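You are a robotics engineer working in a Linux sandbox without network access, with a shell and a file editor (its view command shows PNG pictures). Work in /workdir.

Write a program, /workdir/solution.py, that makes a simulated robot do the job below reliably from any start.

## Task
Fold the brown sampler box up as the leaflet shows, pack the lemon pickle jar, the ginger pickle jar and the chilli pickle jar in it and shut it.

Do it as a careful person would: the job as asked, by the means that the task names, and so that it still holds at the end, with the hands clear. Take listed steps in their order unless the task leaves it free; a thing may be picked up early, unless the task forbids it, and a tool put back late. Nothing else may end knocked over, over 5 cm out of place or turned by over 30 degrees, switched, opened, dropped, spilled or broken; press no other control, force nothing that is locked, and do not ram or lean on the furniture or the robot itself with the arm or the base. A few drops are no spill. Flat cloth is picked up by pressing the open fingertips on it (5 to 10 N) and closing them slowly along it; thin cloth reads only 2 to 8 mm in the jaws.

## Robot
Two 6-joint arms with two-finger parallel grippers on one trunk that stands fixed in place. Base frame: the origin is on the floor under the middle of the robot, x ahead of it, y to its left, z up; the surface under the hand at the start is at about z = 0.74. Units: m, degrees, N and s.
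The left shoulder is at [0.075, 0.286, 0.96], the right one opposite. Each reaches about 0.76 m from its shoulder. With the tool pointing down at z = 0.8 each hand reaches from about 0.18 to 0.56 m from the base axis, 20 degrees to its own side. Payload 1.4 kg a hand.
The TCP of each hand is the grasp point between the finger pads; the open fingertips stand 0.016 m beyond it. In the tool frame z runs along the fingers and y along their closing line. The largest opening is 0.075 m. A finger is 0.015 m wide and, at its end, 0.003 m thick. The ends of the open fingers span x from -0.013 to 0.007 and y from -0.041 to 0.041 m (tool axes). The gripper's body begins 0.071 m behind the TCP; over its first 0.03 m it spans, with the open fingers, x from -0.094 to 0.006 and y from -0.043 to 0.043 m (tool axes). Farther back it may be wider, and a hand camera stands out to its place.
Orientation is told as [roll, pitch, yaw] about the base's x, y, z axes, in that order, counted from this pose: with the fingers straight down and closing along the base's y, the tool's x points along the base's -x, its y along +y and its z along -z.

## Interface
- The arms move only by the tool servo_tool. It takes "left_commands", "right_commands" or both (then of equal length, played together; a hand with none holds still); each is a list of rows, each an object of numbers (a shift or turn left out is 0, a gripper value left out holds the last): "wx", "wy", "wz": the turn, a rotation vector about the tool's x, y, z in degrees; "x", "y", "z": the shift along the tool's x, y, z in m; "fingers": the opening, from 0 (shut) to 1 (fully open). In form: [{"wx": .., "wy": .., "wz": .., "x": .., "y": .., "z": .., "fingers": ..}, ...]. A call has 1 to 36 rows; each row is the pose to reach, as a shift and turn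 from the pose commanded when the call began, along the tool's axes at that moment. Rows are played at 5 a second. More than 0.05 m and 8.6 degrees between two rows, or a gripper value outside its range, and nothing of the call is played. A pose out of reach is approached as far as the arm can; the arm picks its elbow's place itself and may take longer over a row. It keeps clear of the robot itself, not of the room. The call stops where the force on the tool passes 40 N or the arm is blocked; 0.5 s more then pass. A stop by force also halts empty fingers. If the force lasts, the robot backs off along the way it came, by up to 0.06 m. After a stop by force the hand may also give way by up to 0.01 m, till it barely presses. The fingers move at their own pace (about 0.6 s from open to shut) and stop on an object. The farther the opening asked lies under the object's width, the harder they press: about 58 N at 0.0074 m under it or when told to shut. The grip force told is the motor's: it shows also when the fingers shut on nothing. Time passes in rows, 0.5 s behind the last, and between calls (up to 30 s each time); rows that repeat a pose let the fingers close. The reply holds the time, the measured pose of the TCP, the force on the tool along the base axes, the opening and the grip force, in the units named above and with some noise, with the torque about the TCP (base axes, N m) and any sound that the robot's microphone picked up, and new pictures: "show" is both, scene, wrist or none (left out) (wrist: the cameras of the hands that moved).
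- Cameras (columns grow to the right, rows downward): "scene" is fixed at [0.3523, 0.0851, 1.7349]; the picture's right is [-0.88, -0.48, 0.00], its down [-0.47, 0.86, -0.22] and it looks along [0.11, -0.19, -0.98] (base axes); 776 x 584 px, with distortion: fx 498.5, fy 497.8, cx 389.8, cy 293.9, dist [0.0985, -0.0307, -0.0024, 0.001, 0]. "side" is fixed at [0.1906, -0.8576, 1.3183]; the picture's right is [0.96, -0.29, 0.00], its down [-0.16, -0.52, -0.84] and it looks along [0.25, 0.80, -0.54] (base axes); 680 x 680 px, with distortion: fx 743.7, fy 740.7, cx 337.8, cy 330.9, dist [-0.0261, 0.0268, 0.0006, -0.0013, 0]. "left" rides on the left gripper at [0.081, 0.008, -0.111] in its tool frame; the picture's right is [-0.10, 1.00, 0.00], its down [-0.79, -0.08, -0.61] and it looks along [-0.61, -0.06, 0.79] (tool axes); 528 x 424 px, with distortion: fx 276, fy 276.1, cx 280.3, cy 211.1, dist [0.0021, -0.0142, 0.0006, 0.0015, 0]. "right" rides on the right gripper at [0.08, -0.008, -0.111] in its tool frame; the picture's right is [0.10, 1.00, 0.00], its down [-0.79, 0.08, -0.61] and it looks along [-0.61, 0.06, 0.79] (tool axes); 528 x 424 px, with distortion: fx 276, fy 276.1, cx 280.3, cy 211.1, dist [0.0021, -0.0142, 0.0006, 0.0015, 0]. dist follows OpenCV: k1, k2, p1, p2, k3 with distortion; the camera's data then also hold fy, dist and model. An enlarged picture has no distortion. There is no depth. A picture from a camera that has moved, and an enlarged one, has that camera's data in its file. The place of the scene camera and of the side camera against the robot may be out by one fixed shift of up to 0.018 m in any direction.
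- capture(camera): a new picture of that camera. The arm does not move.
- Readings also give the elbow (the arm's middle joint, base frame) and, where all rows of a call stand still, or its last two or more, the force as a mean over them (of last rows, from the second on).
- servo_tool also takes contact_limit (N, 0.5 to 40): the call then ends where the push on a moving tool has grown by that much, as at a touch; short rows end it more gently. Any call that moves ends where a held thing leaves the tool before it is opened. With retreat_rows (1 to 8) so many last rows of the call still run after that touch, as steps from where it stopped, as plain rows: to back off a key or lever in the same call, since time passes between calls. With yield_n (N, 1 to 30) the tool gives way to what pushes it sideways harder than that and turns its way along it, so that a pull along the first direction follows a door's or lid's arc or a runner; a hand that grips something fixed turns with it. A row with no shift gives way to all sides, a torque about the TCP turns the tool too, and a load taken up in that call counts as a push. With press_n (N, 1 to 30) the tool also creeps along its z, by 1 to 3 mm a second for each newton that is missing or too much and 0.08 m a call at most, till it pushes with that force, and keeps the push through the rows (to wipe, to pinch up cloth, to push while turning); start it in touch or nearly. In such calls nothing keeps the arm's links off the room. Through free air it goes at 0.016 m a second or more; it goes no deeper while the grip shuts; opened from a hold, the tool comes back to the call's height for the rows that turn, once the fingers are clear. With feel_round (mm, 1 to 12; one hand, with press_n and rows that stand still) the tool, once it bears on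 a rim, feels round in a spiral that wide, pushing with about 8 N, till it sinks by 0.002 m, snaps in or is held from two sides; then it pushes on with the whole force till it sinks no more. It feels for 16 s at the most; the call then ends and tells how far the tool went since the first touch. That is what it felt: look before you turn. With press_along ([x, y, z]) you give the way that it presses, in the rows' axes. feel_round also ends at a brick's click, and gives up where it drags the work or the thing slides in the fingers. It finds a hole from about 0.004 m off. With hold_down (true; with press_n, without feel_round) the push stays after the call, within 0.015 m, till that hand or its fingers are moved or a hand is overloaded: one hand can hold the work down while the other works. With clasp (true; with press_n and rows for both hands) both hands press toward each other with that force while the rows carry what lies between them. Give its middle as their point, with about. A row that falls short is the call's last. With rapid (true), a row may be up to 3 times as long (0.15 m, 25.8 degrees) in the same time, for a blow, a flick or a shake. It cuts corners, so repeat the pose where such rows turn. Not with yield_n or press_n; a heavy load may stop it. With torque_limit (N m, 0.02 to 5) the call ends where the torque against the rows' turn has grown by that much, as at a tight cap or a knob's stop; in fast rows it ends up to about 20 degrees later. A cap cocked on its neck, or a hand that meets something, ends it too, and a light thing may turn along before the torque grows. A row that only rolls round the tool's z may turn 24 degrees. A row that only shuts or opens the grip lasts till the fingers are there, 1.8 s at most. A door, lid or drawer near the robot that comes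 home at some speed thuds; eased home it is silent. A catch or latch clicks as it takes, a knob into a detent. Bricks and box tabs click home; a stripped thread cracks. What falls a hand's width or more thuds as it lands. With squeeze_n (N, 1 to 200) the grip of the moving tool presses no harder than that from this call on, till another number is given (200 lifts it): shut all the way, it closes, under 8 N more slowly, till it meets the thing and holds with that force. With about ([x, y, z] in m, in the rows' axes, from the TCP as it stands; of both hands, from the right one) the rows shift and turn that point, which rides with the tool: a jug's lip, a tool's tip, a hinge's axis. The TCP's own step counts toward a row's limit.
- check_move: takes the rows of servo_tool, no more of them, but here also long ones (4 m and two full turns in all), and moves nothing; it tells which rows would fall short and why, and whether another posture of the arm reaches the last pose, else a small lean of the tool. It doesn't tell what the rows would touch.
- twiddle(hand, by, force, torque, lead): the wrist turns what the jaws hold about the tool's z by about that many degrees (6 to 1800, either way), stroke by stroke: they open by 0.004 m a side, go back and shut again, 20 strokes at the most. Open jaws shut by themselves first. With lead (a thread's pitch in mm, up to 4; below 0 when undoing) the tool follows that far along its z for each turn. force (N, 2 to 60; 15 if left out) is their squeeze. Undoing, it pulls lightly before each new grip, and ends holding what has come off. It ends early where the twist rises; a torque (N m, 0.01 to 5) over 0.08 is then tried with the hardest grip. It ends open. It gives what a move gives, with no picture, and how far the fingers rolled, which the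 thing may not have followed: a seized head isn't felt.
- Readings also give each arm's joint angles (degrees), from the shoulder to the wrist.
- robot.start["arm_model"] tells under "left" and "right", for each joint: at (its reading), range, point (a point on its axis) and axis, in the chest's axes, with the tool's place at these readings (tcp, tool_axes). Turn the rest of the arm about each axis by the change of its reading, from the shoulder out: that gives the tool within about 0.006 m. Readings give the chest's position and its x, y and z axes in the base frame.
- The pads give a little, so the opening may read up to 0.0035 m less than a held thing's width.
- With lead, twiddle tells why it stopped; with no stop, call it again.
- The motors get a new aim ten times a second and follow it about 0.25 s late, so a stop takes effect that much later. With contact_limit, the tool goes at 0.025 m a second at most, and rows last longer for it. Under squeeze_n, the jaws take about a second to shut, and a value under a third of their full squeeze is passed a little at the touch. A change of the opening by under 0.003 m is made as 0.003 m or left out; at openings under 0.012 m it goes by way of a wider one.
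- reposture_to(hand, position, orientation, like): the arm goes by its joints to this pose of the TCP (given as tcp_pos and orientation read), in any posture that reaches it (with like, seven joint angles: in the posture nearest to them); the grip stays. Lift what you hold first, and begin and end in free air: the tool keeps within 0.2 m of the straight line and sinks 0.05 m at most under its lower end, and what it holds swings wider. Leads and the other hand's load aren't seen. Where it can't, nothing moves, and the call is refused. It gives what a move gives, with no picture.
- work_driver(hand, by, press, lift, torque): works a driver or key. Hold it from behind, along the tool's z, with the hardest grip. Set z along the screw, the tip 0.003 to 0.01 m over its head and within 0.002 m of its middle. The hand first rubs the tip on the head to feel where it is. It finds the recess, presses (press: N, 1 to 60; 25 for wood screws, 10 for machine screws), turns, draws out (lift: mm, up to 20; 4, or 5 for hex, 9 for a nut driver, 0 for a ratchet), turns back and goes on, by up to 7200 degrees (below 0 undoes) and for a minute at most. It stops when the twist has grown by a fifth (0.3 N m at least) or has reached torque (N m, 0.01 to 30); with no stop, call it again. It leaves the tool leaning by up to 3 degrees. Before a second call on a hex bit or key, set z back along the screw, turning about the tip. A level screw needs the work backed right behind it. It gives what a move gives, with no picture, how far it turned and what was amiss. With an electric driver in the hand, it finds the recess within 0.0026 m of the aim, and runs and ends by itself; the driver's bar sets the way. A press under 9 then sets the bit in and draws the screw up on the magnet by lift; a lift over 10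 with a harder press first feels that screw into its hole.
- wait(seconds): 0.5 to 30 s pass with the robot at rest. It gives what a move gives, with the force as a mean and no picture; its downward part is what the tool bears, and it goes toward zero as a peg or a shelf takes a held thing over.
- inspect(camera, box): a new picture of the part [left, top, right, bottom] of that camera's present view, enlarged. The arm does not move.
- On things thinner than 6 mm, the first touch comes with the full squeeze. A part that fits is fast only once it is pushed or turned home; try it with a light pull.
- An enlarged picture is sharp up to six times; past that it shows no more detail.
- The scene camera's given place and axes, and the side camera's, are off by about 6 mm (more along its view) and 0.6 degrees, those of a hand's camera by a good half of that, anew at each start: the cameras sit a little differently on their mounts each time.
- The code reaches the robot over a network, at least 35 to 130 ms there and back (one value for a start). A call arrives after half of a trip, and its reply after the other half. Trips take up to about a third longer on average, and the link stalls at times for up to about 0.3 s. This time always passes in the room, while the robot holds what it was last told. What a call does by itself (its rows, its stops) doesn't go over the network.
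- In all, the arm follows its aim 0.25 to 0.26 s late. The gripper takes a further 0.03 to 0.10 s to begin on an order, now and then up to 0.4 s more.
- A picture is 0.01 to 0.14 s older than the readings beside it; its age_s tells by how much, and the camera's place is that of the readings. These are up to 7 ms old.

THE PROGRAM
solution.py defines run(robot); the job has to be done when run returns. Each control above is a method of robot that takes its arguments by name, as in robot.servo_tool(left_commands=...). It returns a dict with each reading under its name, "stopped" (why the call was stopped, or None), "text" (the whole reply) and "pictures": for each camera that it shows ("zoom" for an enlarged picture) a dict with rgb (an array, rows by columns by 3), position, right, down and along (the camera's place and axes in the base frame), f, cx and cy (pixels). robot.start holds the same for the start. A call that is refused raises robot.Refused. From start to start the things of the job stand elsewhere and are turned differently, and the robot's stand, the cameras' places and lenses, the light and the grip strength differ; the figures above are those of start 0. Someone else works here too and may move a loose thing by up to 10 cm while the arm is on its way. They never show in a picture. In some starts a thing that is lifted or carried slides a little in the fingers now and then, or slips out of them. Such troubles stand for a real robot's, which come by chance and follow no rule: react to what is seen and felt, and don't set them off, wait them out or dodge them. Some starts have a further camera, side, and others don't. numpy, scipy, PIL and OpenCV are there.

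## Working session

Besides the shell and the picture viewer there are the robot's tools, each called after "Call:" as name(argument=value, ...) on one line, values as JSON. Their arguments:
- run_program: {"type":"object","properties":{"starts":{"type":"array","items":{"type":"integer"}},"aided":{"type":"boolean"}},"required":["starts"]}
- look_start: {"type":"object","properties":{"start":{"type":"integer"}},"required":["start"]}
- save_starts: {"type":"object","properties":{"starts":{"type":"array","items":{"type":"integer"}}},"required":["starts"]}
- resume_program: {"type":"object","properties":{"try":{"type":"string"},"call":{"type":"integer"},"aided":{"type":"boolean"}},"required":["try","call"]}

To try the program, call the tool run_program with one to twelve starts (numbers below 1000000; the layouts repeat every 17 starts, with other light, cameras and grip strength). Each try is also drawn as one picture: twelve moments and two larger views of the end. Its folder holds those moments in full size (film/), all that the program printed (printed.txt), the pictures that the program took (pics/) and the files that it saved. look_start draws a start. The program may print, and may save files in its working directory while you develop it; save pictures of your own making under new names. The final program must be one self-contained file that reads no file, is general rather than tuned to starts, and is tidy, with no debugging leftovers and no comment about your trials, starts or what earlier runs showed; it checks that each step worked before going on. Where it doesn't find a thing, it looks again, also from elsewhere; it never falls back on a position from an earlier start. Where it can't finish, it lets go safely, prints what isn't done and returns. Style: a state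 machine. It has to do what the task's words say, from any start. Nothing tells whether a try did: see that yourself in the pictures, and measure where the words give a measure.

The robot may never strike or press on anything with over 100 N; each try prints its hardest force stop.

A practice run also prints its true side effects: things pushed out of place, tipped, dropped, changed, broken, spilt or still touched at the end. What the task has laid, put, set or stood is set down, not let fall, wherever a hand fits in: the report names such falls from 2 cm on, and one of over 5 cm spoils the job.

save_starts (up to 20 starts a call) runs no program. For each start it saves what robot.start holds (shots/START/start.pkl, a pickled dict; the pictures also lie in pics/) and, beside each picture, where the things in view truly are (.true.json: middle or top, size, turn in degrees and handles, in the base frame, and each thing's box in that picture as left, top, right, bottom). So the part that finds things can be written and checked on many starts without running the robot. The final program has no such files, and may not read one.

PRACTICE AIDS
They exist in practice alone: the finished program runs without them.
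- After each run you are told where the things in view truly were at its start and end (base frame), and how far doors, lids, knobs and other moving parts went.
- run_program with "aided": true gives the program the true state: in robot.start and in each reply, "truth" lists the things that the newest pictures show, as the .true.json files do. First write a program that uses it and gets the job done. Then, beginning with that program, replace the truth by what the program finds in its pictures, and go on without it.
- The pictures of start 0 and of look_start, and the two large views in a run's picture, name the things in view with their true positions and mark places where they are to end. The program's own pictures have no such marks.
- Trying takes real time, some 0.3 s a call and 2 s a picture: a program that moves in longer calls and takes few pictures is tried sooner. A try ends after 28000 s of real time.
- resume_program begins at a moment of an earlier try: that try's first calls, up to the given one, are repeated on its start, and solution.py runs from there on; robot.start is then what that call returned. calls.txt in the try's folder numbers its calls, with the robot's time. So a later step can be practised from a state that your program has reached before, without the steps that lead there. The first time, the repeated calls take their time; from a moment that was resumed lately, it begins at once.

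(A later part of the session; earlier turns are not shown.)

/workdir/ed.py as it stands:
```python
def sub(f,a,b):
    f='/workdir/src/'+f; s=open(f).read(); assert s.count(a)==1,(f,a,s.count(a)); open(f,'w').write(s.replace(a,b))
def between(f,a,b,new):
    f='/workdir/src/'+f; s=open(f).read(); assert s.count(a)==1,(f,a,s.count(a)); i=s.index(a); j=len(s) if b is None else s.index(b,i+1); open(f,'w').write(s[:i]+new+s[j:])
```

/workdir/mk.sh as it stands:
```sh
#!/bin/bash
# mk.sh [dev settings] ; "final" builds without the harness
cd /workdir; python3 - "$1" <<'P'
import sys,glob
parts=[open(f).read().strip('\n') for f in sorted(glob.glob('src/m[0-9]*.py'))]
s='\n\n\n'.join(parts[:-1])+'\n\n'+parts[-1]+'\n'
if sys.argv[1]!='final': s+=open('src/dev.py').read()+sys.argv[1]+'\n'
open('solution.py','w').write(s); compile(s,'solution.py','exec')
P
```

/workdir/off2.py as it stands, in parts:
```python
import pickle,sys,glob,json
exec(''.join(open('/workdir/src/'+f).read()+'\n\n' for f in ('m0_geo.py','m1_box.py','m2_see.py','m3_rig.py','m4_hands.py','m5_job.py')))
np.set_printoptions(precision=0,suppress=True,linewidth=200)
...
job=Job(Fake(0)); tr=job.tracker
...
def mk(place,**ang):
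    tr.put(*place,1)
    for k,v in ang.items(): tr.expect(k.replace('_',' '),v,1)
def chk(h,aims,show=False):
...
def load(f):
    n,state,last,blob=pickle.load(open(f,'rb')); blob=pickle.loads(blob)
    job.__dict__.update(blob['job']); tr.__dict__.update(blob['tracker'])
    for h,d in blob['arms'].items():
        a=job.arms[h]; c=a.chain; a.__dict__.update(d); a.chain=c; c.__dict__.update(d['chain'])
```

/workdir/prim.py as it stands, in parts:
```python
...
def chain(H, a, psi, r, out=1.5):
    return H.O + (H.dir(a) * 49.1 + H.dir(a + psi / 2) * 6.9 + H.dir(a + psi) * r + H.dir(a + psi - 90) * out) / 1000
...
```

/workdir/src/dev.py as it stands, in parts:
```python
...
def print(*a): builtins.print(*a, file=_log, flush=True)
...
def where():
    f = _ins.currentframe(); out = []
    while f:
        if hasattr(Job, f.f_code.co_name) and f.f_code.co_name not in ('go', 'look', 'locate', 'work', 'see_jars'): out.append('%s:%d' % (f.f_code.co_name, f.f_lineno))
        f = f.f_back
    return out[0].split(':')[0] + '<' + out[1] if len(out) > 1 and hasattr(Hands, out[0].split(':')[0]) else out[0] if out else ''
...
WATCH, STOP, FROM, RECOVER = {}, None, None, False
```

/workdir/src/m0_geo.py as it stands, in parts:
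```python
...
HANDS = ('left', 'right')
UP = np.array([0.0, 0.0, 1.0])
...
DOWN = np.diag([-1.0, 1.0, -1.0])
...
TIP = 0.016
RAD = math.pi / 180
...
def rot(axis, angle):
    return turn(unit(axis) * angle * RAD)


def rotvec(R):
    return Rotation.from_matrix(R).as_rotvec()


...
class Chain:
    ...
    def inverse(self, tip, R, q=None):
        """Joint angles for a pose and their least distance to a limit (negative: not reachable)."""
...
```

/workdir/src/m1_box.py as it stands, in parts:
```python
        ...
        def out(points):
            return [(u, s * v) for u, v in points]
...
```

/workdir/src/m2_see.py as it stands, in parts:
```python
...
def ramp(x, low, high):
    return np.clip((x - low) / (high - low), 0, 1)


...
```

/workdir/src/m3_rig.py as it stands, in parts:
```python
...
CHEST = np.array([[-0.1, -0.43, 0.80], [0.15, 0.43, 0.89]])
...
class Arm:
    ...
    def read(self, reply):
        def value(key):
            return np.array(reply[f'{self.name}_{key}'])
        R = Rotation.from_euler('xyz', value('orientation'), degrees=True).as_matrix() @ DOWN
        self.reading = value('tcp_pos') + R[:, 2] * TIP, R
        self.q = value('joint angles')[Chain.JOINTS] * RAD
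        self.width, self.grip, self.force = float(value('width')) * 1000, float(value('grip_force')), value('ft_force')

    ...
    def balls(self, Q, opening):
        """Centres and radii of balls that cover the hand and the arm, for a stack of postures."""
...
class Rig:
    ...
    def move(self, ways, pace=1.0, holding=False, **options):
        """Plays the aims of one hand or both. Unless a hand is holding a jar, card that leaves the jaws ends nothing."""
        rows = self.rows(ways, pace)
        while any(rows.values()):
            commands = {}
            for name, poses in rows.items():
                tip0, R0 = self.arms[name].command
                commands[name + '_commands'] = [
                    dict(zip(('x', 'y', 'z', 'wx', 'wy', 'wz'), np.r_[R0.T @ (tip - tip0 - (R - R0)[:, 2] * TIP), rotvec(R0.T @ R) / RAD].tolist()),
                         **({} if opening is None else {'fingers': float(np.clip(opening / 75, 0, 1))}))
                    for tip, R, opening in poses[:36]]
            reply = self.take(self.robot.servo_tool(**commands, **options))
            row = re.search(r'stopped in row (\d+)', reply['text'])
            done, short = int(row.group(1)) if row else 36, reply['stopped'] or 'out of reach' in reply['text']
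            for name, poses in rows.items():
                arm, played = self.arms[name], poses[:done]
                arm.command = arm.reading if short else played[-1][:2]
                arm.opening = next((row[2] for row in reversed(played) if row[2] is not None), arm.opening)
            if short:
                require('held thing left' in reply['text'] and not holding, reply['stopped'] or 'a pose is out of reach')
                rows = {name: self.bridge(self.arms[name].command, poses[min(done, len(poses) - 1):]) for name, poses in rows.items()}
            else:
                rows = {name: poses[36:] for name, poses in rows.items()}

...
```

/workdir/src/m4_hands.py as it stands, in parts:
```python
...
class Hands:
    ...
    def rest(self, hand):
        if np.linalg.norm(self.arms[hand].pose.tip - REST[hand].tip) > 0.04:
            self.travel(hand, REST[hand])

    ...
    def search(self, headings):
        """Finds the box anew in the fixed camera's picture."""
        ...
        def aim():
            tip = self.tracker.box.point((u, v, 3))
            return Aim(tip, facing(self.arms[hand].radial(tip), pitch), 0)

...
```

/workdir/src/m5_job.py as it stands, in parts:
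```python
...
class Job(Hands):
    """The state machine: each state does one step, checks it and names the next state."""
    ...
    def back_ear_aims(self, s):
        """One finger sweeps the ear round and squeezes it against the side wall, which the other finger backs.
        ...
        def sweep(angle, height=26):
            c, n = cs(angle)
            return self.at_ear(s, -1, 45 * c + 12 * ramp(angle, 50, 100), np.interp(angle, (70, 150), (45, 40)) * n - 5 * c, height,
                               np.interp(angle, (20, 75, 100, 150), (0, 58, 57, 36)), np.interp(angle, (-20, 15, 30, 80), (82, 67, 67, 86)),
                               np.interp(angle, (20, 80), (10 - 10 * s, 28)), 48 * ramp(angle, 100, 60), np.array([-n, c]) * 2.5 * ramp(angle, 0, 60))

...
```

Call:
resume_program(try="081_start13", call=104, aided=true)

```text
start 13: the program ran to its end; ended at 216 s after 17 calls; force stops 0; side effects: sampler inner is still touched; picture: runs/083_start13/film.png
truly, at the start (base frame, m): brown sampler box middle [0.503, -0.16, 0.741], turned 155.0 degrees; lemon pickle jar middle [0.582, 0.055, 0.76], turned 112.0 degrees; brown sampler box inside top [0.503, -0.162, 0.743], turned 155.0 degrees; ginger pickle jar middle [0.44, 0.176, 0.76], turned 132.0 degrees; chilli pickle jar middle [0.687, -0.004, 0.76], turned 164.0 degrees; brown sampler box right side middle [0.407, -0.116, 0.741], turned to 0.0 degrees (shut 90.0, open 0.0); brown sampler box right back ear middle [0.361, -0.217, 0.741], turned to 0.0 degrees (shut 90.0, open 0.0); brown sampler box right front ear middle [0.454, -0.014, 0.741], turned to -0.0 degrees (shut 90.0, open 0.0); brown sampler box right lid wing middle [0.324, -0.32, 0.741], turned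 to 0.0 degrees (shut 90.0, open 0.0); brown sampler box back wall middle [0.457, -0.261, 0.741], turned to -0.0 degrees (shut 90.0, open 0.0); brown sampler box inner wall middle [0.573, -0.009, 0.741], turned to 0.0 degrees (shut 90.0, open 0.0); brown sampler box wall top middle [0.561, -0.034, 0.741], turned to -0.0 degrees (shut 90.0, open 0.0); brown sampler box lid middle [0.413, -0.358, 0.741], turned to 0.0 degrees (shut 90.0, open 0.0); brown sampler box front wall middle [0.55, -0.059, 0.741], turned to -0.0 degrees (shut 90.0, open 0.0); brown sampler box left side middle [0.6, -0.205, 0.741], turned to 0.0 degrees (shut 90.0, open 0.0); brown sampler box left back ear middle [0.553, -0.305, 0.741], turned to 0.0 degrees (shut 90.0, open 0.0)
truly, at the end (base frame, m): brown sampler box middle [0.401, -0.057, 0.742], turned 145.0 degrees; lemon pickle jar middle [0.592, 0.102, 0.76], turned 116.0 degrees; brown sampler box inside top [0.4, -0.058, 0.743], turned 145.0 degrees; ginger pickle jar middle [0.501, 0.171, 0.76], turned 134.0 degrees; chilli pickle jar middle [0.687, -0.004, 0.76], turned 164.0 degrees; brown sampler box inner wall middle [0.497, 0.08, 0.741], turned to 0.2 degrees (shut 90.0, open 0.0); brown sampler box wall top middle [0.481, 0.057, 0.741], turned to -0.0 degrees (shut 90.0, open 0.0); brown sampler box right back ear middle [0.267, -0.097, 0.765], turned to -1.3 degrees (shut 90.0, open 0.0); brown sampler box front wall middle [0.465, 0.034, 0.742], turned to -0.1 degrees (shut 90.0, open 0.0); brown sampler box right front ear middle [0.395, 0.085, 0.765], turned to -0.8 degrees (shut 90.0, open 0.0); brown sampler box right lid wing middle [0.196, -0.182, 0.742], turned to 1.3 degrees (shut 90.0, open 0.0); brown sampler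 box left front ear middle [0.538, -0.016, 0.765], turned to -1.1 degrees (shut 90.0, open 0.0); brown sampler box back wall middle [0.337, -0.148, 0.742], turned to -0.1 degrees (shut 90.0, open 0.0); brown sampler box right side middle [0.331, -0.007, 0.766], turned to 78.7 degrees (shut 90.0, open 0.0); brown sampler box lid middle [0.276, -0.235, 0.742], turned to 0.1 degrees (shut 90.0, open 0.0); brown sampler box left side middle [0.473, -0.107, 0.765], turned to 74.5 degrees (shut 90.0, open 0.0)
truly, parts that move: brown sampler box right side turns from 90 (shut) to 0 (open) degrees: 0 at the start, 0 to 78.7 on the way, 78.7 at the end; brown sampler box right back ear turns from 90 (shut) to 0 (open) degrees: 0 at the start, -1.3 to 0 on the way, -1.3 at the end; brown sampler box right front ear turns from 90 (shut) to 0 (open) degrees: -0 at the start, -0.8 to -0 on the way, -0.8 at the end; brown sampler box right lid wing turns from 90 (shut) to 0 (open) degrees: 0 at the start, 0 to 1.3 on the way, 1.3 at the end; brown sampler box back wall turns from 90 (shut) to 0 (open) degrees: -0 at the start, -0.3 to -0 on the way, -0.1 at the end; brown sampler box inner wall turns from 90 (shut) to 0 (open) degrees: 0 at the start, 0 to 0.2 on the way, 0.2 at the end; brown sampler box wall top turns from 90 (shut) to 0 (open) degrees: -0 at the start, -0 to -0 on the way, -0 at the end; brown sampler box lid turns from 90 (shut) to 0 (open) degrees: 0 at the start, 0 to 0.1 on the way, 0.1 at the end
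```

```bash
cd /workdir; cat $(ls -d runs/* | tail -1)/log.txt
```

```text
resumed 0.0 /workdir/runs/082_start13/snap104.pkl
== back_ears call 104 t195 cpu0
  a0 R approach<take_far_wall:1097 s0.79 z11 Fwa=81-6 Nwa=79-3 box(383 -50 55 t0) err(1 7 -0.4)
    take_far_wall<place_tray:1403 r tip[-44. -87.  22.] F[1. 0. 2.] w40.1 g0 
    pinch<take_far_wall:1100 r tip[-44. -86.  22.] F[ 1. -1.  1.] w2.1 g54 
    carry<place_tray:1404 r tip[ -39. -105.   22.] F[-1.  2.  1.] w2.1 g56 
  a1 S carry<place_tray:1404 s0.84 z10 Fwa=74-2 box(401 -57 55 t0)
  a2 R carry<place_tray:1404 s0.73 z5
    let_go<place_tray:1405 r tip[-55. -93.  92.] F[-1.  2. -2.] w28.1 g0 
  a3 L approach<hold_down:1077 s0.68 z8
    hold_down<back_ears:1394 l tip[163.  26.   3.] F[-0. -1. 23.] w0.0 g42 
  a4 R approach<fold_ear:1419 s0.87 z4
   ! fold_ear:1420 right hand OOR: row 2 (row 2: the arm would meet the robot's body; short by 0.004 m and 0.0 degrees)
    fold_ear:1420 r tip[-126.  112.   44.] F[-1.  0.  2.] w0.0 g42 
TROUBLE a pose is out of reach [('back_ears', 1396), ('fold_ear', 1420), ('go', 983)]
  a5 
  a6 
  a7 
END call 121 t216 cpu2
```

```bash
cd /workdir; cat > x3.py <<'E'
def exp(self):
    rng=np.random.default_rng(1); out=[]; robot=self.rig.robot.robot
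    for h in HANDS: self.rest(h)
    for k in range(260):
        h='right' if k%4 else 'left'; arm=self.arms[h]
        tip=np.array([.36,rng.uniform(-.2,0.02) if h=='right' else rng.uniform(-.06,.1),rng.uniform(.755,.83)])
        az=rng.uniform(10,100) if h=='right' else rng.uniform(-60,60)
        R=rot(UP,az if h=='right' else -35)@rot([1,0,0],rng.uniform(-30,30))@rot([0,1,0],-rng.uniform(0,40))@DOWN@rot(UP,rng.uniform(-50,50) if h=='right' else rng.uniform(-90,30))
        q,m=arm.chain.inverse(tip,R); q2,m2=arm.chain.inverse(tip-[.16,0,0],R,q)
        if min(m,m2)<3: continue
        tip0,R0=arm.command
        rows=[dict(zip(('x','y','z','wx','wy','wz'),np.r_[R0.T@(t-tip0-(R-R0)[:,2]*TIP),rotvec(R0.T@R)/RAD].tolist())) for t in [tip+[0,0,.08]]+[tip-[d,0,0] for d in (0,.04,.08,.12,.16)]]
        try: r=robot.check_move(**{h+'_commands':rows}); out.append((h,tip,R,r['text']))
        except Exception as e: print(str(e)[:100])
    pickle.dump(out,open('body.pkl','wb')); print(len(out)); print(out[0][3],out[1][3])
Job.exp=exp; FROM='exp'
E
./mk.sh "$(cat x3.py)"
```

```text
(no output)
```

Call:
resume_program(try="081_start13", call=104, aided=false)

```text
start 13: the program ran to its end; ended at 223 s after 250 calls; force stops 0; side effects: none; picture: runs/084_start13/film.png
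truly, at the start (base frame, m): brown sampler box middle [0.503, -0.16, 0.741], turned 155.0 degrees; lemon pickle jar middle [0.582, 0.055, 0.76], turned 112.0 degrees; brown sampler box inside top [0.503, -0.162, 0.743], turned 155.0 degrees; ginger pickle jar middle [0.44, 0.176, 0.76], turned 132.0 degrees; chilli pickle jar middle [0.687, -0.004, 0.76], turned 164.0 degrees; brown sampler box right side middle [0.407, -0.116, 0.741], turned to 0.0 degrees (shut 90.0, open 0.0); brown sampler box right back ear middle [0.361, -0.217, 0.741], turned to 0.0 degrees (shut 90.0, open 0.0); brown sampler box right front ear middle [0.454, -0.014, 0.741], turned to -0.0 degrees (shut 90.0, open 0.0); brown sampler box right lid wing middle [0.324, -0.32, 0.741], turned to 0.0 degrees (shut 90.0, open 0.0); brown sampler box back wall middle [0.457, -0.261, 0.741], turned to -0.0 degrees (shut 90.0, open 0.0); brown sampler box inner wall middle [0.573, -0.009, 0.741], turned to 0.0 degrees (shut 90.0, open 0.0); brown sampler box wall top middle [0.561, -0.034, 0.741], turned to -0.0 degrees (shut 90.0, open 0.0); brown sampler box lid middle [0.413, -0.358, 0.741], turned to 0.0 degrees (shut 90.0, open 0.0); brown sampler box front wall middle [0.55, -0.059, 0.741], turned to -0.0 degrees (shut 90.0, open 0.0); brown sampler box left side middle [0.6, -0.205, 0.741], turned to 0.0 degrees (shut 90.0, open 0.0); brown sampler box left back ear middle [0.553, -0.305, 0.741], turned to 0.0 degrees (shut 90.0, open 0.0)
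truly, at the end (base frame, m): brown sampler box middle [0.383, -0.05, 0.742], turned 145.0 degrees; lemon pickle jar middle [0.592, 0.102, 0.76], turned 116.0 degrees; brown sampler box inside top [0.382, -0.052, 0.743], turned 145.0 degrees; ginger pickle jar middle [0.501, 0.171, 0.76], turned 134.0 degrees; chilli pickle jar middle [0.687, -0.004, 0.76], turned 164.0 degrees; brown sampler box lid flap middle [0.2, -0.311, 0.742], turned to 0.0 degrees (shut 90.0, open 0.0); brown sampler box left lid wing middle [0.335, -0.286, 0.742], turned to 1.1 degrees (shut 90.0, open 0.0); brown sampler box right front ear middle [0.377, 0.092, 0.765], turned to -0.8 degrees (shut 90.0, open 0.0); brown sampler box lid middle [0.258, -0.228, 0.741], turned to 0.1 degrees (shut 90.0, open 0.0); brown sampler box left back ear middle [0.389, -0.19, 0.766], turned to -1.1 degrees (shut 90.0, open 0.0); brown sampler box right side middle [0.312, -0.001, 0.766], turned to 78.7 degrees (shut 90.0, open 0.0); brown sampler box right lid wing middle [0.177, -0.176, 0.742], turned to 1.4 degrees (shut 90.0, open 0.0); brown sampler box inner wall middle [0.479, 0.086, 0.742], turned to -0.0 degrees (shut 90.0, open 0.0); brown sampler box wall top middle [0.463, 0.064, 0.742], turned to -0.0 degrees (shut 90.0, open 0.0); brown sampler box back wall middle [0.319, -0.141, 0.742], turned to -0.1 degrees (shut 90.0, open 0.0); brown sampler box front wall middle [0.447, 0.041, 0.742], turned to 0.3 degrees (shut 90.0, open 0.0)
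truly, parts that move: brown sampler box right side turns from 90 (shut) to 0 (open) degrees: 0 at the start, 0 to 78.7 on the way, 78.7 at the end; brown sampler box right back ear turns from 90 (shut) to 0 (open) degrees: 0 at the start, -1.3 to 0 on the way, -1.3 at the end; brown sampler box right front ear turns from 90 (shut) to 0 (open) degrees: -0 at the start, -0.8 to -0 on the way, -0.8 at the end; brown sampler box right lid wing turns from 90 (shut) to 0 (open) degrees: 0 at the start, 0 to 1.4 on the way, 1.4 at the end; brown sampler box back wall turns from 90 (shut) to 0 (open) degrees: -0 at the start, -0.1 to -0 on the way, -0.1 at the end; brown sampler box inner wall turns from 90 (shut) to 0 (open) degrees: 0 at the start, 0 to 0 on the way, -0 at the end; brown sampler box wall top turns from 90 (shut) to 0 (open) degrees: -0 at the start, -0 to -0 on the way, -0 at the end; brown sampler box lid turns from 90 (shut) to 0 (open) degrees: 0 at the start, 0 to 0.1 on the way, 0.1 at the end
```

```bash
cd /workdir; cat $(ls -d runs/* | tail -1)/log.txt | cut -c1-600
```

```text
resumed 0.0 /workdir/runs/083_start13/snap104.pkl
249
every row is in reach right hand would fall short: row 5, 6 (row 5: the arm would meet the robot's body; short by 0.043 m and 0.0 degrees; no clear posture reaches the last pose from here)
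END call 105 t199 cpu1
```

```bash
cd /workdir; cat > t23.py <<'E'
exec(open('off2.py').read())
D=pickle.load(open('runs/084_start13/body.pkl','rb')); rows=[]
for h,tip,R,text in D:
    m=re.search(r"row (\d+): the arm would meet the robot's body; short by ([\d.]+) m and ([\d.]+)",text)
    a=job.arms[h]
    if m and int(m[1])>2: d=(int(m[1])-2)*.04-float(m[2]); hit=1
    elif 'every' in text: d=.16; hit=0
    else: continue
    q=a.chain.inverse(tip-[d,0,0],R)[0]; C,r=a.balls(q[None],30); g=np.linalg.norm(C[0]-np.clip(C[0],*CHEST),axis=-1)-r; i=np.argmin(g)
    rows.append((hit,h[0],float(m[2]) if m else 0,round(g[i]*1000),i,C[0][i]*1000,tip-[d,0,0],R,q))
pickle.dump(rows,open('v/body.pkl','wb'))
print(collections.Counter(r[2] for r in rows if r[0]))
by=collections.defaultdict(list)
for r in rows: by[r[0],r[4]].append(r[3])
for k in sorted(by): print(k,sorted(by[k]))
for r in sorted([r for r in rows if r[0]],key=lambda r:-r[3])[:12]: print(r[1:6],np.degrees(r[8]))
E
python3 t23.py
```

```text
Counter({0.005: 11, 0.014: 10, 0.038: 7, 0.004: 7, 0.012: 7, 0.032: 6, 0.019: 6, 0.006: 6, 0.015: 5, 0.01: 5, 0.023: 5, 0.024: 5, 0.033: 5, 0.022: 5, 0.017: 5, 0.011: 5, 0.029: 4, 0.013: 4, 0.028: 4, 0.009: 4, 0.042: 3, 0.034: 3, 0.03: 3, 0.039: 3, 0.031: 3, 0.026: 3, 0.008: 3, 0.02: 3, 0.043: 2, 0.035: 2, 0.04: 2, 0.036: 2, 0.027: 2, 0.018: 2, 0.025: 2, 0.016: 2, 0.021: 1, 0.037: 1})
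(0, np.int64(0)) [31, 32, 33, 36]
(0, np.int64(1)) [30, 31]
(0, np.int64(2)) [35]
(0, np.int64(8)) [2, 13, 17, 17, 18, 21, 25, 27, 28, 29, 38]
(0, np.int64(9)) [-6, 22, 29]
(0, np.int64(10)) [17]
(0, np.int64(11)) [3, 5, 6, 8, 14, 15, 15, 16, 20, 21]
(0, np.int64(21)) [16, 19]
(0, np.int64(27)) [6, 9, 14]
(0, np.int64(30)) [-20, -20, -20, -20, -20, -20, -20, -19, -18, -18, -17, -15, -10, -9, -9, -8, -8, -6, -6, -5, -4, -3, -3, -2, -2, -2, 1, 1, 2, 3, 6, 7, 7, 8, 8, 10, 10, 10, 14, 15, 15, 16, 17, 18, 18, 19, 20, 22, 23]
(1, np.int64(11)) [-14, -11, -11, -10, -7, -6, -6, -3, -2, -2, 1, 2, 2, 2, 3, 3, 3, 5, 5, 6, 7, 7, 8, 8, 10, 10]
(1, np.int64(12)) [-5, 1, 3, 5, 9, 9, 11, 14, 15, 16, 18, 19, 20]
(1, np.int64(24)) [1, 11]
(1, np.int64(27)) [-9, -5, 0, 1, 13]
(1, np.int64(28)) [-22, -12, -11, -8, -7, -6, -2, 4, 5, 5, 9, 13]
(1, np.int64(30)) [-20, -20, -20, -20, -20, -20, -20, -20, -20, -20, -20, -20, -20, -20, -20, -20, -20, -20, -20, -19, -18, -18, -16, -15, -15, -13, -13, -13, -12, -12, -11, -11, -10, -10, -10, -10, -10, -9, -9, -9, -9, -8, -8, -7, -7, -7, -7, -7, -6, -6, -5, -4, -4, -2, -2, -2, -1, -1, -1, -1, 1, 1, 1, 2, 2, 2, 3, 3, 3, 3, 3, 3, 3, 3, 4, 4, 4, 4, 5, 5, 5, 5, 5, 5, 5, 5, 5, 5, 6, 6, 6, 6, 6, 7, 8, 9, 9, 12, 15, 16]
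('r', 0.02, 20, np.int64(12), array([192.,   3., 871.])) [ 58.  26. 122.  29.  80. -48.]
('r', 0.042, 19, np.int64(12), array([ 191., -135.,  877.])) [ 35.   5. 154.   8.  68. -84.]
('r', 0.042, 18, np.int64(12), array([190., -27., 883.])) [ 55.  17. 134.  15.  78. -64.]
('r', 0.018, 16, np.int64(12), array([188.,  -1., 879.])) [ 59.  20. 131.  10.  82. -72.]
('l', 0.005, 16, np.int64(30), array([126.,   3., 926.])) [66. 41. 89. 51. 94. 28.]
('r', 0.038, 15, np.int64(12), array([187., -48., 864.])) [ 60.  12. 144.   2. 102. -64.]
('l', 0.014, 15, np.int64(30), array([150., -37., 925.])) [ 54.  15. 131.  30.  93. 108.]
('r', 0.004, 14, np.int64(12), array([ 186., -122.,  890.])) [ 47.   4. 144.  30.  93. -69.]
('r', 0.023, 13, np.int64(28), array([201., -56., 918.])) [ 66.  25. 132.   3. 104. -42.]
('l', 0.021, 13, np.int64(27), array([199.,  70., 897.])) [ 48.  15. 153. -17.  78. 106.]
('l', 0.022, 12, np.int64(30), array([ 182., -104.,  836.])) [ 60.  43.  94.  46. 118.  94.]
('l', 0.015, 11, np.int64(24), array([182., -81., 905.])) [ 71.  40.  86.  58. 108.  29.]
```

```bash
cd /workdir; cat > t24.py <<'E'
exec(open('off2.py').read())
from scipy.optimize import least_squares
rows=pickle.load(open('v/body.pkl','rb')); hit=np.array([r[0] for r in rows])>0; T=np.array([r[6] for r in rows]); R=np.array([r[7] for r in rows])
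def gaps(p,T=T,R=R):
    B=p[2:].reshape(-1,4); B=np.vstack([B,B*[1,-1,1,1]])/1000; C=T[:,None]+B[:,:3]@R.transpose(0,2,1)
    lo=np.array([-.1,-.43,p[1]/1000]); hi=np.array([.15,.43,p[0]/1000]); d=np.maximum(lo-C,C-hi)
    return (np.linalg.norm(np.maximum(d,0),axis=2)+np.minimum(d.max(2),0)-B[:,3]).min(1)*1000
def res(p): g=gaps(p); return np.r_[np.where(hit,g,np.minimum(g,0)),(p-p0)*.02]
rng=np.random.default_rng(0); best=None
for k in range(12):
    p0=np.r_[890,820,0,20,-105,30,-70,20,-100,28,0,0,-175,50,80,0,-135,15,0,10,-135,40].astype(float)
    r=least_squares(res,p0+rng.normal(size=len(p0))*8*(k>0),loss='soft_l1',f_scale=1.5)
    if best is None or r.cost<best.cost: best=r
p=best.x; print(best.cost,p[:2],p[2:].reshape(-1,4),np.percentile(np.abs(res(p)[:len(T)][hit]),[50,80,95,100]).round(1).tolist())
E
python3 t24.py
```

```text
389.18056273247504 [852. 807.] [[   2.   19. -114.   11.]
 [ -75.   16.  -88.   45.]
 [  22.   18. -158.   22.]
 [  92.    0. -137.   23.]
 [  -2.   26.  -75.   32.]] [1.3, 4.0, 7.8, 15.0]
```

```bash
cd /workdir; cat >> off2.py <<'E'
_B=np.array([[2,19,-114,11],[-75,16,-88,45],[22,18,-158,22],[92,0,-137,23],[-2,26,-75,32.]]); _B=np.vstack([_B,_B*[1,-1,1,1]])/1000
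def body(aim):
    C=aim.tip+_B[:,:3]@aim.R.T; d=np.maximum([-.1,-.43,.807]-C,C-[.15,.43,.852]); return round((np.linalg.norm(np.maximum(d,0),axis=1)+np.minimum(d.max(1),0)-_B[:,3]).min()*1000)
E
cat > t22.py <<'E'
exec(open('t21.py').read().split('for W in')[0])
mk((0.401,-0.057,55),near_wall=80,far_wall=80)
A=job.back_ear_aims(1); print([body(a) for a in A]); print([chk('right',[a])[1]['chest'] for a in A])
E
python3 t22.py; cat > /tmp/e.py <<'E'
exec(open('/workdir/ed.py').read())
sub('m5_job.py',"48 * ramp(angle, 100, 60),","np.interp(angle, (10, 45, 60, 100), (22, 48, 48, 0)),")
sub('m3_rig.py',"""            done, short = int(row.group(1)) if row else 36, reply['stopped'] or 'out of reach' in reply['text']
""","""            missed = any(float(far) > 0.008 or float(askew) > 4 for far, askew in re.findall(r'short by ([\\d.]+) m and ([\\d.]+)', reply['text']))
            done, short = int(row.group(1)) if row else 36, reply['stopped'] or missed
""")
sub('m3_rig.py',"""arm.command = arm.reading if short else played[-1][:2]""","""arm.command = arm.reading if short or 'now the measured one' in reply['text'] else played[-1][:2]""")
E
python3 /tmp/e.py; python3 t22.py;python3 t21.py | head -2; grep -rh "out of reach" runs/0[0-6]*/printed.txt runs/0[0-6]*/log.txt 2>/dev/null | cut -c1-330 | sort | uniq | shuf -n 5 --random-source=lay.pkl
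```

```text
[13, 3, 5, 6, 7, 11, 17, 15, 17, 18, 18, 31, 49, 45, 31, 36, 39, 42, 43, 42, 42, 46, 47, 47, 47, 47, 47, 46, 46, 50, 81]
[11, 14, 16, 16, 17, 16, 17, 13, 19, 24, 27, 27, 30, 36, 37, 40, 43, 43, 43, 41, 41, 44, 45, 45, 45, 45, 45, 45, 45, 43, 56]
[29, 24, 27, 28, 29, 32, 37, 28, 21, 18, 18, 31, 49, 45, 31, 36, 39, 42, 43, 42, 42, 46, 47, 47, 47, 47, 47, 46, 46, 50, 81]
[25, 27, 29, 25, 20, 16, 17, 13, 18, 24, 27, 27, 30, 36, 37, 40, 43, 43, 43, 41, 41, 44, 45, 45, 45, 45, 45, 45, 45, 43, 56]
80 1 back m25 ch14 | -14:0.9 -6:0.9 2:0.9 10:0.9 20:0.5 31:0.5 41:0.4 53:0.6 64:0.4 78:0.3 88:0.0 97:-0.1 103:-0.2 113:-0.4 123:-0.5 132:-0.6 141:-0.7 150:-0.8 157:-0.6 169:-0.6
80 -1 back m43  | -12:0.8 -5:0.8 2:0.8 10:0.5 20:0.5 31:0.5 42:0.4 52:0.3 62:0.5 76:0.2 88:0.0 97:-0.1 103:-0.2 113:-0.4 123:-0.5 132:-0.6 141:-0.7 150:-0.8 157:-0.6 169:-0.6
   ! ['right hand out of reach, approached as far as the arm can: row 3 (row 3: joint 4 at its end (1 is at the shoulder); short by 0.003 m and 5.0 degrees)']
   ! ["left hand out of reach, approached as far as the arm can: row 15 (row 15: the arm would meet the robot's body; short by 0.01 m and 0.0 degrees)"]
   ! ['right hand out of reach, approached as far as the arm can: row 2 (row 2: joint 4 at its end (1 is at the shoulder); short by 0.005 m and 5.0 degrees)']
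   ! ['left hand out of reach, approached as far as the arm can: row 1 (row 1: the arm would meet the other arm; short by 0.003 m and 8.0 degrees)']
   ! ['right hand out of reach, approached as far as the arm can: row 2 (row 2: joint 4 at its end (1 is at the shoulder); short by 0.004 m and 6.0 degrees)']
```

```bash
cd /workdir; wc -l src/*.py; cat mk.sh; cat src/m0_geo.py src/m1_box.py
```

```text
  127 src/dev.py
   29 src/dry.py
  179 src/m0_geo.py
  121 src/m1_box.py
  257 src/m2_see.py
  392 src/m3_rig.py
  285 src/m4_hands.py
  473 src/m5_job.py
   37 src/m6_run.py
 1900 total
#!/bin/bash
# mk.sh [dev settings] ; "final" builds without the harness
cd /workdir; python3 - "$1" <<'P'
import sys,glob
parts=[open(f).read().strip('\n') for f in sorted(glob.glob('src/m[0-9]*.py'))]
s='\n\n\n'.join(parts[:-1])+'\n\n'+parts[-1]+'\n'
if sys.argv[1]!='final': s+=open('src/dev.py').read()+sys.argv[1]+'\n'
open('solution.py','w').write(s); compile(s,'solution.py','exec')
P
"""Folds the sampler box in the leaflet's order, packs the three jars and shuts the lid.

Lengths are metres in the base frame and millimetres in the box frame (u towards the front
wall, v towards the near side wall, z up from the table). Angles are degrees unless noted.
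"""
import collections
import itertools
import math
import re

import cv2
import numpy as np
from scipy.spatial import cKDTree
from scipy.spatial.transform import Rotation

HANDS = ('left', 'right')
UP = np.array([0.0, 0.0, 1.0])
ALONG = np.array([0.0, 1.0, 0.0])
DOWN = np.diag([-1.0, 1.0, -1.0])
TABLE = 0.74
TIP = 0.016
RAD = math.pi / 180


# ---------------------------------------------------------------- geometry

def unit(v):
    v = np.asarray(v, float)
    return v / np.linalg.norm(v, axis=-1, keepdims=True)


def cs(angle):
    return math.cos(angle * RAD), math.sin(angle * RAD)


def turn(vector):
    """Rotation matrix of a rotation vector in radians."""
    return cv2.Rodrigues(np.array(vector, float))[0]


def rot(axis, angle):
    return turn(unit(axis) * angle * RAD)


def rotvec(R):
    return Rotation.from_matrix(R).as_rotvec()


def frame(z, x):
    """Tool axes with the fingers along z and the camera towards x."""
    z = unit(z)
    x = unit(np.asarray(x, float) - z * (z @ x))
    return np.stack([x, np.cross(z, x), z], 1)


def facing(azimuth, pitch=0):
    """Tool pointing down, camera behind it, fingers pitched forward towards the azimuth."""
    return rot(UP, azimuth) @ rot([0, 1, 0], -pitch) @ DOWN


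def steps(a, b, d=8):
    return list(np.linspace(a, b, int(math.ceil(abs(b - a) / d)) + 1))[1:]


def skew(v):
    return np.array([[0, -v[2], v[1]], [v[2], 0, -v[0]], [-v[1], v[0], 0]])


def bearing(v):
    return math.degrees(math.atan2(v[1], v[0]))


# A pose of the point midway between the fingertips, with the opening in mm and the force
# that the hand is to exert at a point (at the fingertips unless given).
Aim = collections.namedtuple('Aim', 'tip R opening force at', defaults=(None,) * 5)


class Frame:
    """Axes at a point of the room, in which places are told in millimetres."""

    def __init__(self, origin, axes):
        self.origin, self.axes = np.asarray(origin, float), np.asarray(axes, float)

    def point(self, p):
        return self.origin + np.asarray(p, float) @ self.axes.T / 1000

    def local(self, X):
        return (X - self.origin) @ self.axes * 1000

    def aim(self, tip, fingers, camera, opening=None, force=None, at=None):
        return Aim(self.point(tip), frame(self.axes @ fingers, self.axes @ camera), opening,
                   None if force is None else self.axes @ force, None if at is None else self.point(at))

    def crease(self, point, outward, camera):
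        return Crease(self.point(point), self.axes @ np.array([outward, camera, UP], float).T)


def way(angle):
    """Direction of a panel that is folded up by this angle, in the axes of its crease."""
    c, s = cs(angle)
    return np.array([c, 0, s])


class Crease(Frame):
    """Axes at a crease: outward, along it towards the hand's camera, and towards the inside face."""

    def jaws(self, tip, angle, opening, pitch=0, force=None, at=None):
        """The jaws parallel to a panel at this angle, pitched over towards the camera."""
        c, s = cs(pitch)
        return self.aim(tip, -way(angle) * c - ALONG * s, ALONG, opening, force, at)

    def astride(self, angle, opening, radius, pitch=0, force=None):
        return self.jaws(way(angle) * radius, angle, opening, pitch, force)

    def finger(self, tip, angle, gap, opening=None, pitch=0, force=None):
        """The same, told by the tip of the finger on the inside (gap > 0) or on the outside (gap < 0)."""
        opening = abs(gap) if opening is None else opening
        return self.jaws(tip + way(angle - 90) * gap / 2, angle, opening, pitch, force, tip)


def lying(x, y, heading):
    """The frame of the box when it lies at this place."""
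    return Frame([x, y, TABLE], rot(UP, heading))


class Chain:
    """Forward and inverse kinematics of one arm, from the robot's own arm model."""
    JOINTS = [0, 1, 3, 4, 5, 6]

    def __init__(self, model, chest):
        self.zero = np.array(model['at'])[self.JOINTS] * RAD
        self.limits = np.array(model['range'])[self.JOINTS] * RAD
        self.points = np.array(model['point'])[self.JOINTS] + chest
        self.axes = unit(np.array(model['axis'])[self.JOINTS])
        self.skews = np.array([skew(axis) for axis in self.axes])
        u, _, v = np.linalg.svd(np.array(model['tool_axes']).T)
        self.tool = u @ v
        self.tip = np.array(model['tcp']) + chest + self.tool[:, 2] * TIP

    def forward(self, q):
        """Fingertips, tool axes and each joint's point and axis; q may be a stack of postures."""
        d = (q - self.zero)[..., None, None]
        turns = np.eye(3) + np.sin(d) * self.skews + (1 - np.cos(d)) * (self.skews @ self.skews)
        R, t, points, axes = np.eye(3) + 0 * d[..., 0, :, :], 0, [], []
        for i in range(6):
            points.append(R @ self.points[i] + t)
            axes.append(R @ self.axes[i])
            R = R @ turns[..., i, :, :]
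            t = points[-1] - R @ self.points[i]
        return R @ self.tip + t, R @ self.tool, np.stack(points, -2), np.stack(axes, -2)

    def jacobian(self, q):
        tip, R, points, axes = self.forward(q)
        return tip, R, np.vstack([np.cross(axes, tip - points).T, axes.T])

    def inverse(self, tip, R, q=None):
        """Joint angles for a pose and their least distance to a limit (negative: not reachable)."""
        if q is None:
            azimuth = bearing(tip - R[:, 2] * 0.17 - self.points[0]) * RAD * np.sign(self.axes[0][2])
            for roll in (0, -1.3, 1.3):
                found = self.inverse(tip, R, [azimuth, 0.6, 1.7, 0.5, 1.57, roll])
                if found[1] > -20:
                    break
            return found
        q = np.array(q, float)
        for _ in range(25):
            reached, axes, J = self.jacobian(q)
            error = np.r_[tip - reached, 0.2 * rotvec(R @ axes.T)]
            if np.linalg.norm(error) < 1e-4:
                break
            J[3:] *= 0.2
            dq = np.linalg.solve(J.T @ J + 1e-4 * np.eye(6), J.T @ error)
            q += dq * min(1, 0.4 / np.abs(dq).max())
            q[2] = max(q[2], 0.01)
        q = (q + math.pi) % (2 * math.pi) - math.pi
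        return q, self.margin(q) if np.linalg.norm(error) < 1e-3 else -99

    def margin(self, q):
        return np.minimum(q - self.limits[:, 0], self.limits[:, 1] - q).min() / RAD

# ---------------------------------------------------------------- the carton

def mirrored(half):
    return half + [(u, -v) for u, v in reversed(half)]


def blank():
    """Panels of the flat blank: name -> (parent, point on the crease, way outward, outline)."""
    panels = {
        'base': (None, (0, 0), (1, 0), mirrored([(86.5, 81.5), (-86.5, 81.5)])),
        'front': ('base', (86.5, 0), (1, 0), mirrored([(135.6, 81.5), (86.5, 81.5)])),
        'top': ('front', (135.6, 0), (1, 0), mirrored([(142.5, 79), (135.6, 79)])),
        'inner': ('top', (142.5, 0), (1, 0), mirrored([(189, 28), (192.6, 30), (192.6, 60), (189, 62), (189, 78), (142.5, 78)])),
        'back': ('base', (-86.5, 0), (-1, 0), mirrored([(-86.5, 81.5), (-135.4, 81.5)])),
        'lid': ('back', (-135.4, 0), (-1, 0), mirrored([(-135.4, 77), (-298.4, 77)])),
        'flap': ('lid', (-298.4, 0), (-1, 0), mirrored([(-298.4, 71), (-338, 61)])),
    }
    for s, side in SIDES.items():
        def out(points):
            return [(u, s * v) for u, v in points]
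        panels[side + ' wall'] = ('base', (0, s * 81.5), (0, s), out([(83.2, 81.5), (83.2, 131), (-83.2, 131), (-83.2, 81.5)]))
        panels[side + ' front ear'] = (side + ' wall', (83.2, 0), (1, 0), out([(83.2, 84), (141, 84), (141, 120), (119, 130), (83.2, 130)]))
        panels[side + ' back ear'] = (side + ' wall', (-83.2, 0), (-1, 0), out([(-83.2, 84), (-140, 84), (-140, 120), (-119, 130), (-83.2, 130)]))
        panels[side + ' wing'] = ('lid', (0, s * 77), (0, s), out([(-140.4, 77), (-144.4, 89), (-153.4, 99), (-166.4, 108), (-184.4, 117), (-276, 117), (-291, 77)]))
    return panels


SIDES = {1: 'near', -1: 'far'}
PANELS = blank()
NAMES = list(PANELS)
SLOTS = [[(75, s * 26.5), (80.7, s * 26.5), (80.7, s * 63.3), (75, s * 63.3)] for s in SIDES]
HALF = 1.5


def unfold(angles):
    """Rotation and shift of each panel, from the flat blank's mid plane to the box frame."""
    Rs, ts = [np.eye(3)], [np.array([0, 0, HALF])]
    for name, angle in zip(NAMES[1:], angles):
        parent, point, (ou, ov), _ = PANELS[name]
        i, point, Q = NAMES.index(parent), np.array([*point, 0.0]), turn([ov * angle, -ou * angle, 0])
        ts.append(ts[i] + Rs[i] @ (point - Q @ point))
        Rs.append(Rs[i] @ Q)
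    return np.array(Rs), np.array(ts)


class Outline:
    """Points along all cuts and creases of the blank, and a map that names the panel at a flat point."""
    ORIGIN = np.array([350, 140])

    def __init__(self, spacing=5.0):
        self.map = np.full((560, 1120), -1, np.int16)
        for i, name in enumerate(NAMES):
            cv2.fillPoly(self.map, [self.cell(PANELS[name][3])], i)
        cv2.fillPoly(self.map, [self.cell(slot) for slot in SLOTS], -1)
        rows = []
        for i, corners in [(i, PANELS[name][3]) for i, name in enumerate(NAMES)] + [(0, slot) for slot in SLOTS]:
            corners = np.array(corners, float)
            for a, b in zip(corners, np.roll(corners, -1, 0)):
                n = int(np.linalg.norm(b - a) / spacing)
                out = unit([b[1] - a[1], a[0] - b[0]]) if n else None
                for k in range(n):
                    p = a + (b - a) * (k + 0.5) / n
                    out = out if self.panel_at(p - out * 1.5) == i else -out
                    j = self.panel_at(p + out)
                    joined = j >= 0 and PANELS[name][0] == NAMES[j]
                    if joined or j < 0 or PANELS[NAMES[j]][0] != name:
                        rows.append([i, j if joined else -1, *p, 0, *out, 0])
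        rows = np.array(rows)
        self.panel, self.parent = rows[:, 0].astype(int), rows[:, 1].astype(int)
        self.point, self.out = rows[:, 2:5], rows[:, 5:8]
        grid = np.stack(np.meshgrid(np.arange(-340, 200, 7.0), np.arange(-133, 134, 7.0), 0), -1).reshape(-1, 3)
        self.cloud = np.vstack([grid[self.panel_at(grid) >= 0], self.point])
        self.cloud_panel = np.r_[self.panel_at(grid)[self.panel_at(grid) >= 0], self.panel]

    def cell(self, p):
        return np.round((np.clip(np.array(p)[..., :2], (-349, -139), (209, 139)) + self.ORIGIN) * 2).astype(np.int32)

    def panel_at(self, p):
        ij = self.cell(p)
        return self.map[ij[..., 1], ij[..., 0]]

    def surface(self, angles):
        """Points all over the card, in the box frame."""
        Rs, ts = unfold(angles)
        return np.einsum('nij,nj->ni', Rs[self.cloud_panel], self.cloud) + ts[self.cloud_panel]

    def depths(self, Rs, ts, eye, targets):
        """Where the rays from the eye to the targets meet each panel (1: at the target; inf: not at all)."""
        found = []
        for i, (R, t) in enumerate(zip(Rs, ts)):
            e, d = (eye - t) @ R, (targets - eye) @ R
            k = -e[2] / np.where(np.abs(d[:, 2]) < 1e-9, 1e-9, d[:, 2])
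            found.append(np.where((k > 0) & (self.panel_at(e + d * k[:, None]) == i), k, np.inf))
        return np.array(found)

    def visible(self, angles, eye):
        """The edges seen from the eye: panel, flat point, way along, way out, and whether card lies behind."""
        Rs, ts = unfold(angles)
        R, n = Rs[self.panel], np.arange(len(self.panel))
        X = np.einsum('nij,nj->ni', R, self.point) + ts[self.panel]
        out, normal, ray = np.einsum('nij,nj->ni', R, self.out), R[:, :, 2], unit(eye - X)
        along = np.cross(normal, out)
        across = unit(np.cross(along, ray))
        across *= np.sign((across * out).sum(1) + 1e-9)[:, None]
        seen_from, crease = (normal * ray).sum(1), self.parent >= 0
        other = Rs[self.parent][:, :, 2]
        contour = crease & (seen_from * (other * ray).sum(1) < 0)
        X += np.where(contour[:, None], across, normal * np.sign(seen_from)[:, None]) * HALF
        ok = ~crease | contour | ((normal * other).sum(1) < 0.8)
        reach = np.linalg.norm(eye - X, axis=1)
        for shift in (-2.5, 2.5):
            k = self.depths(Rs, ts, eye, X + across * shift)
            k[self.panel, n] = np.inf
            k[self.parent[crease], n[crease]] = np.inf
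            ok &= (1 - k.min(0)) * reach < 3
        k = self.depths(Rs, ts, eye, X + across * 5)
        backed = np.isfinite(k).any(0) | (crease & ~contour)
        flat = np.einsum('nji,nj->ni', R, X - ts[self.panel])
        return self.panel[ok], flat[ok], along[ok], across[ok], backed[ok]
```

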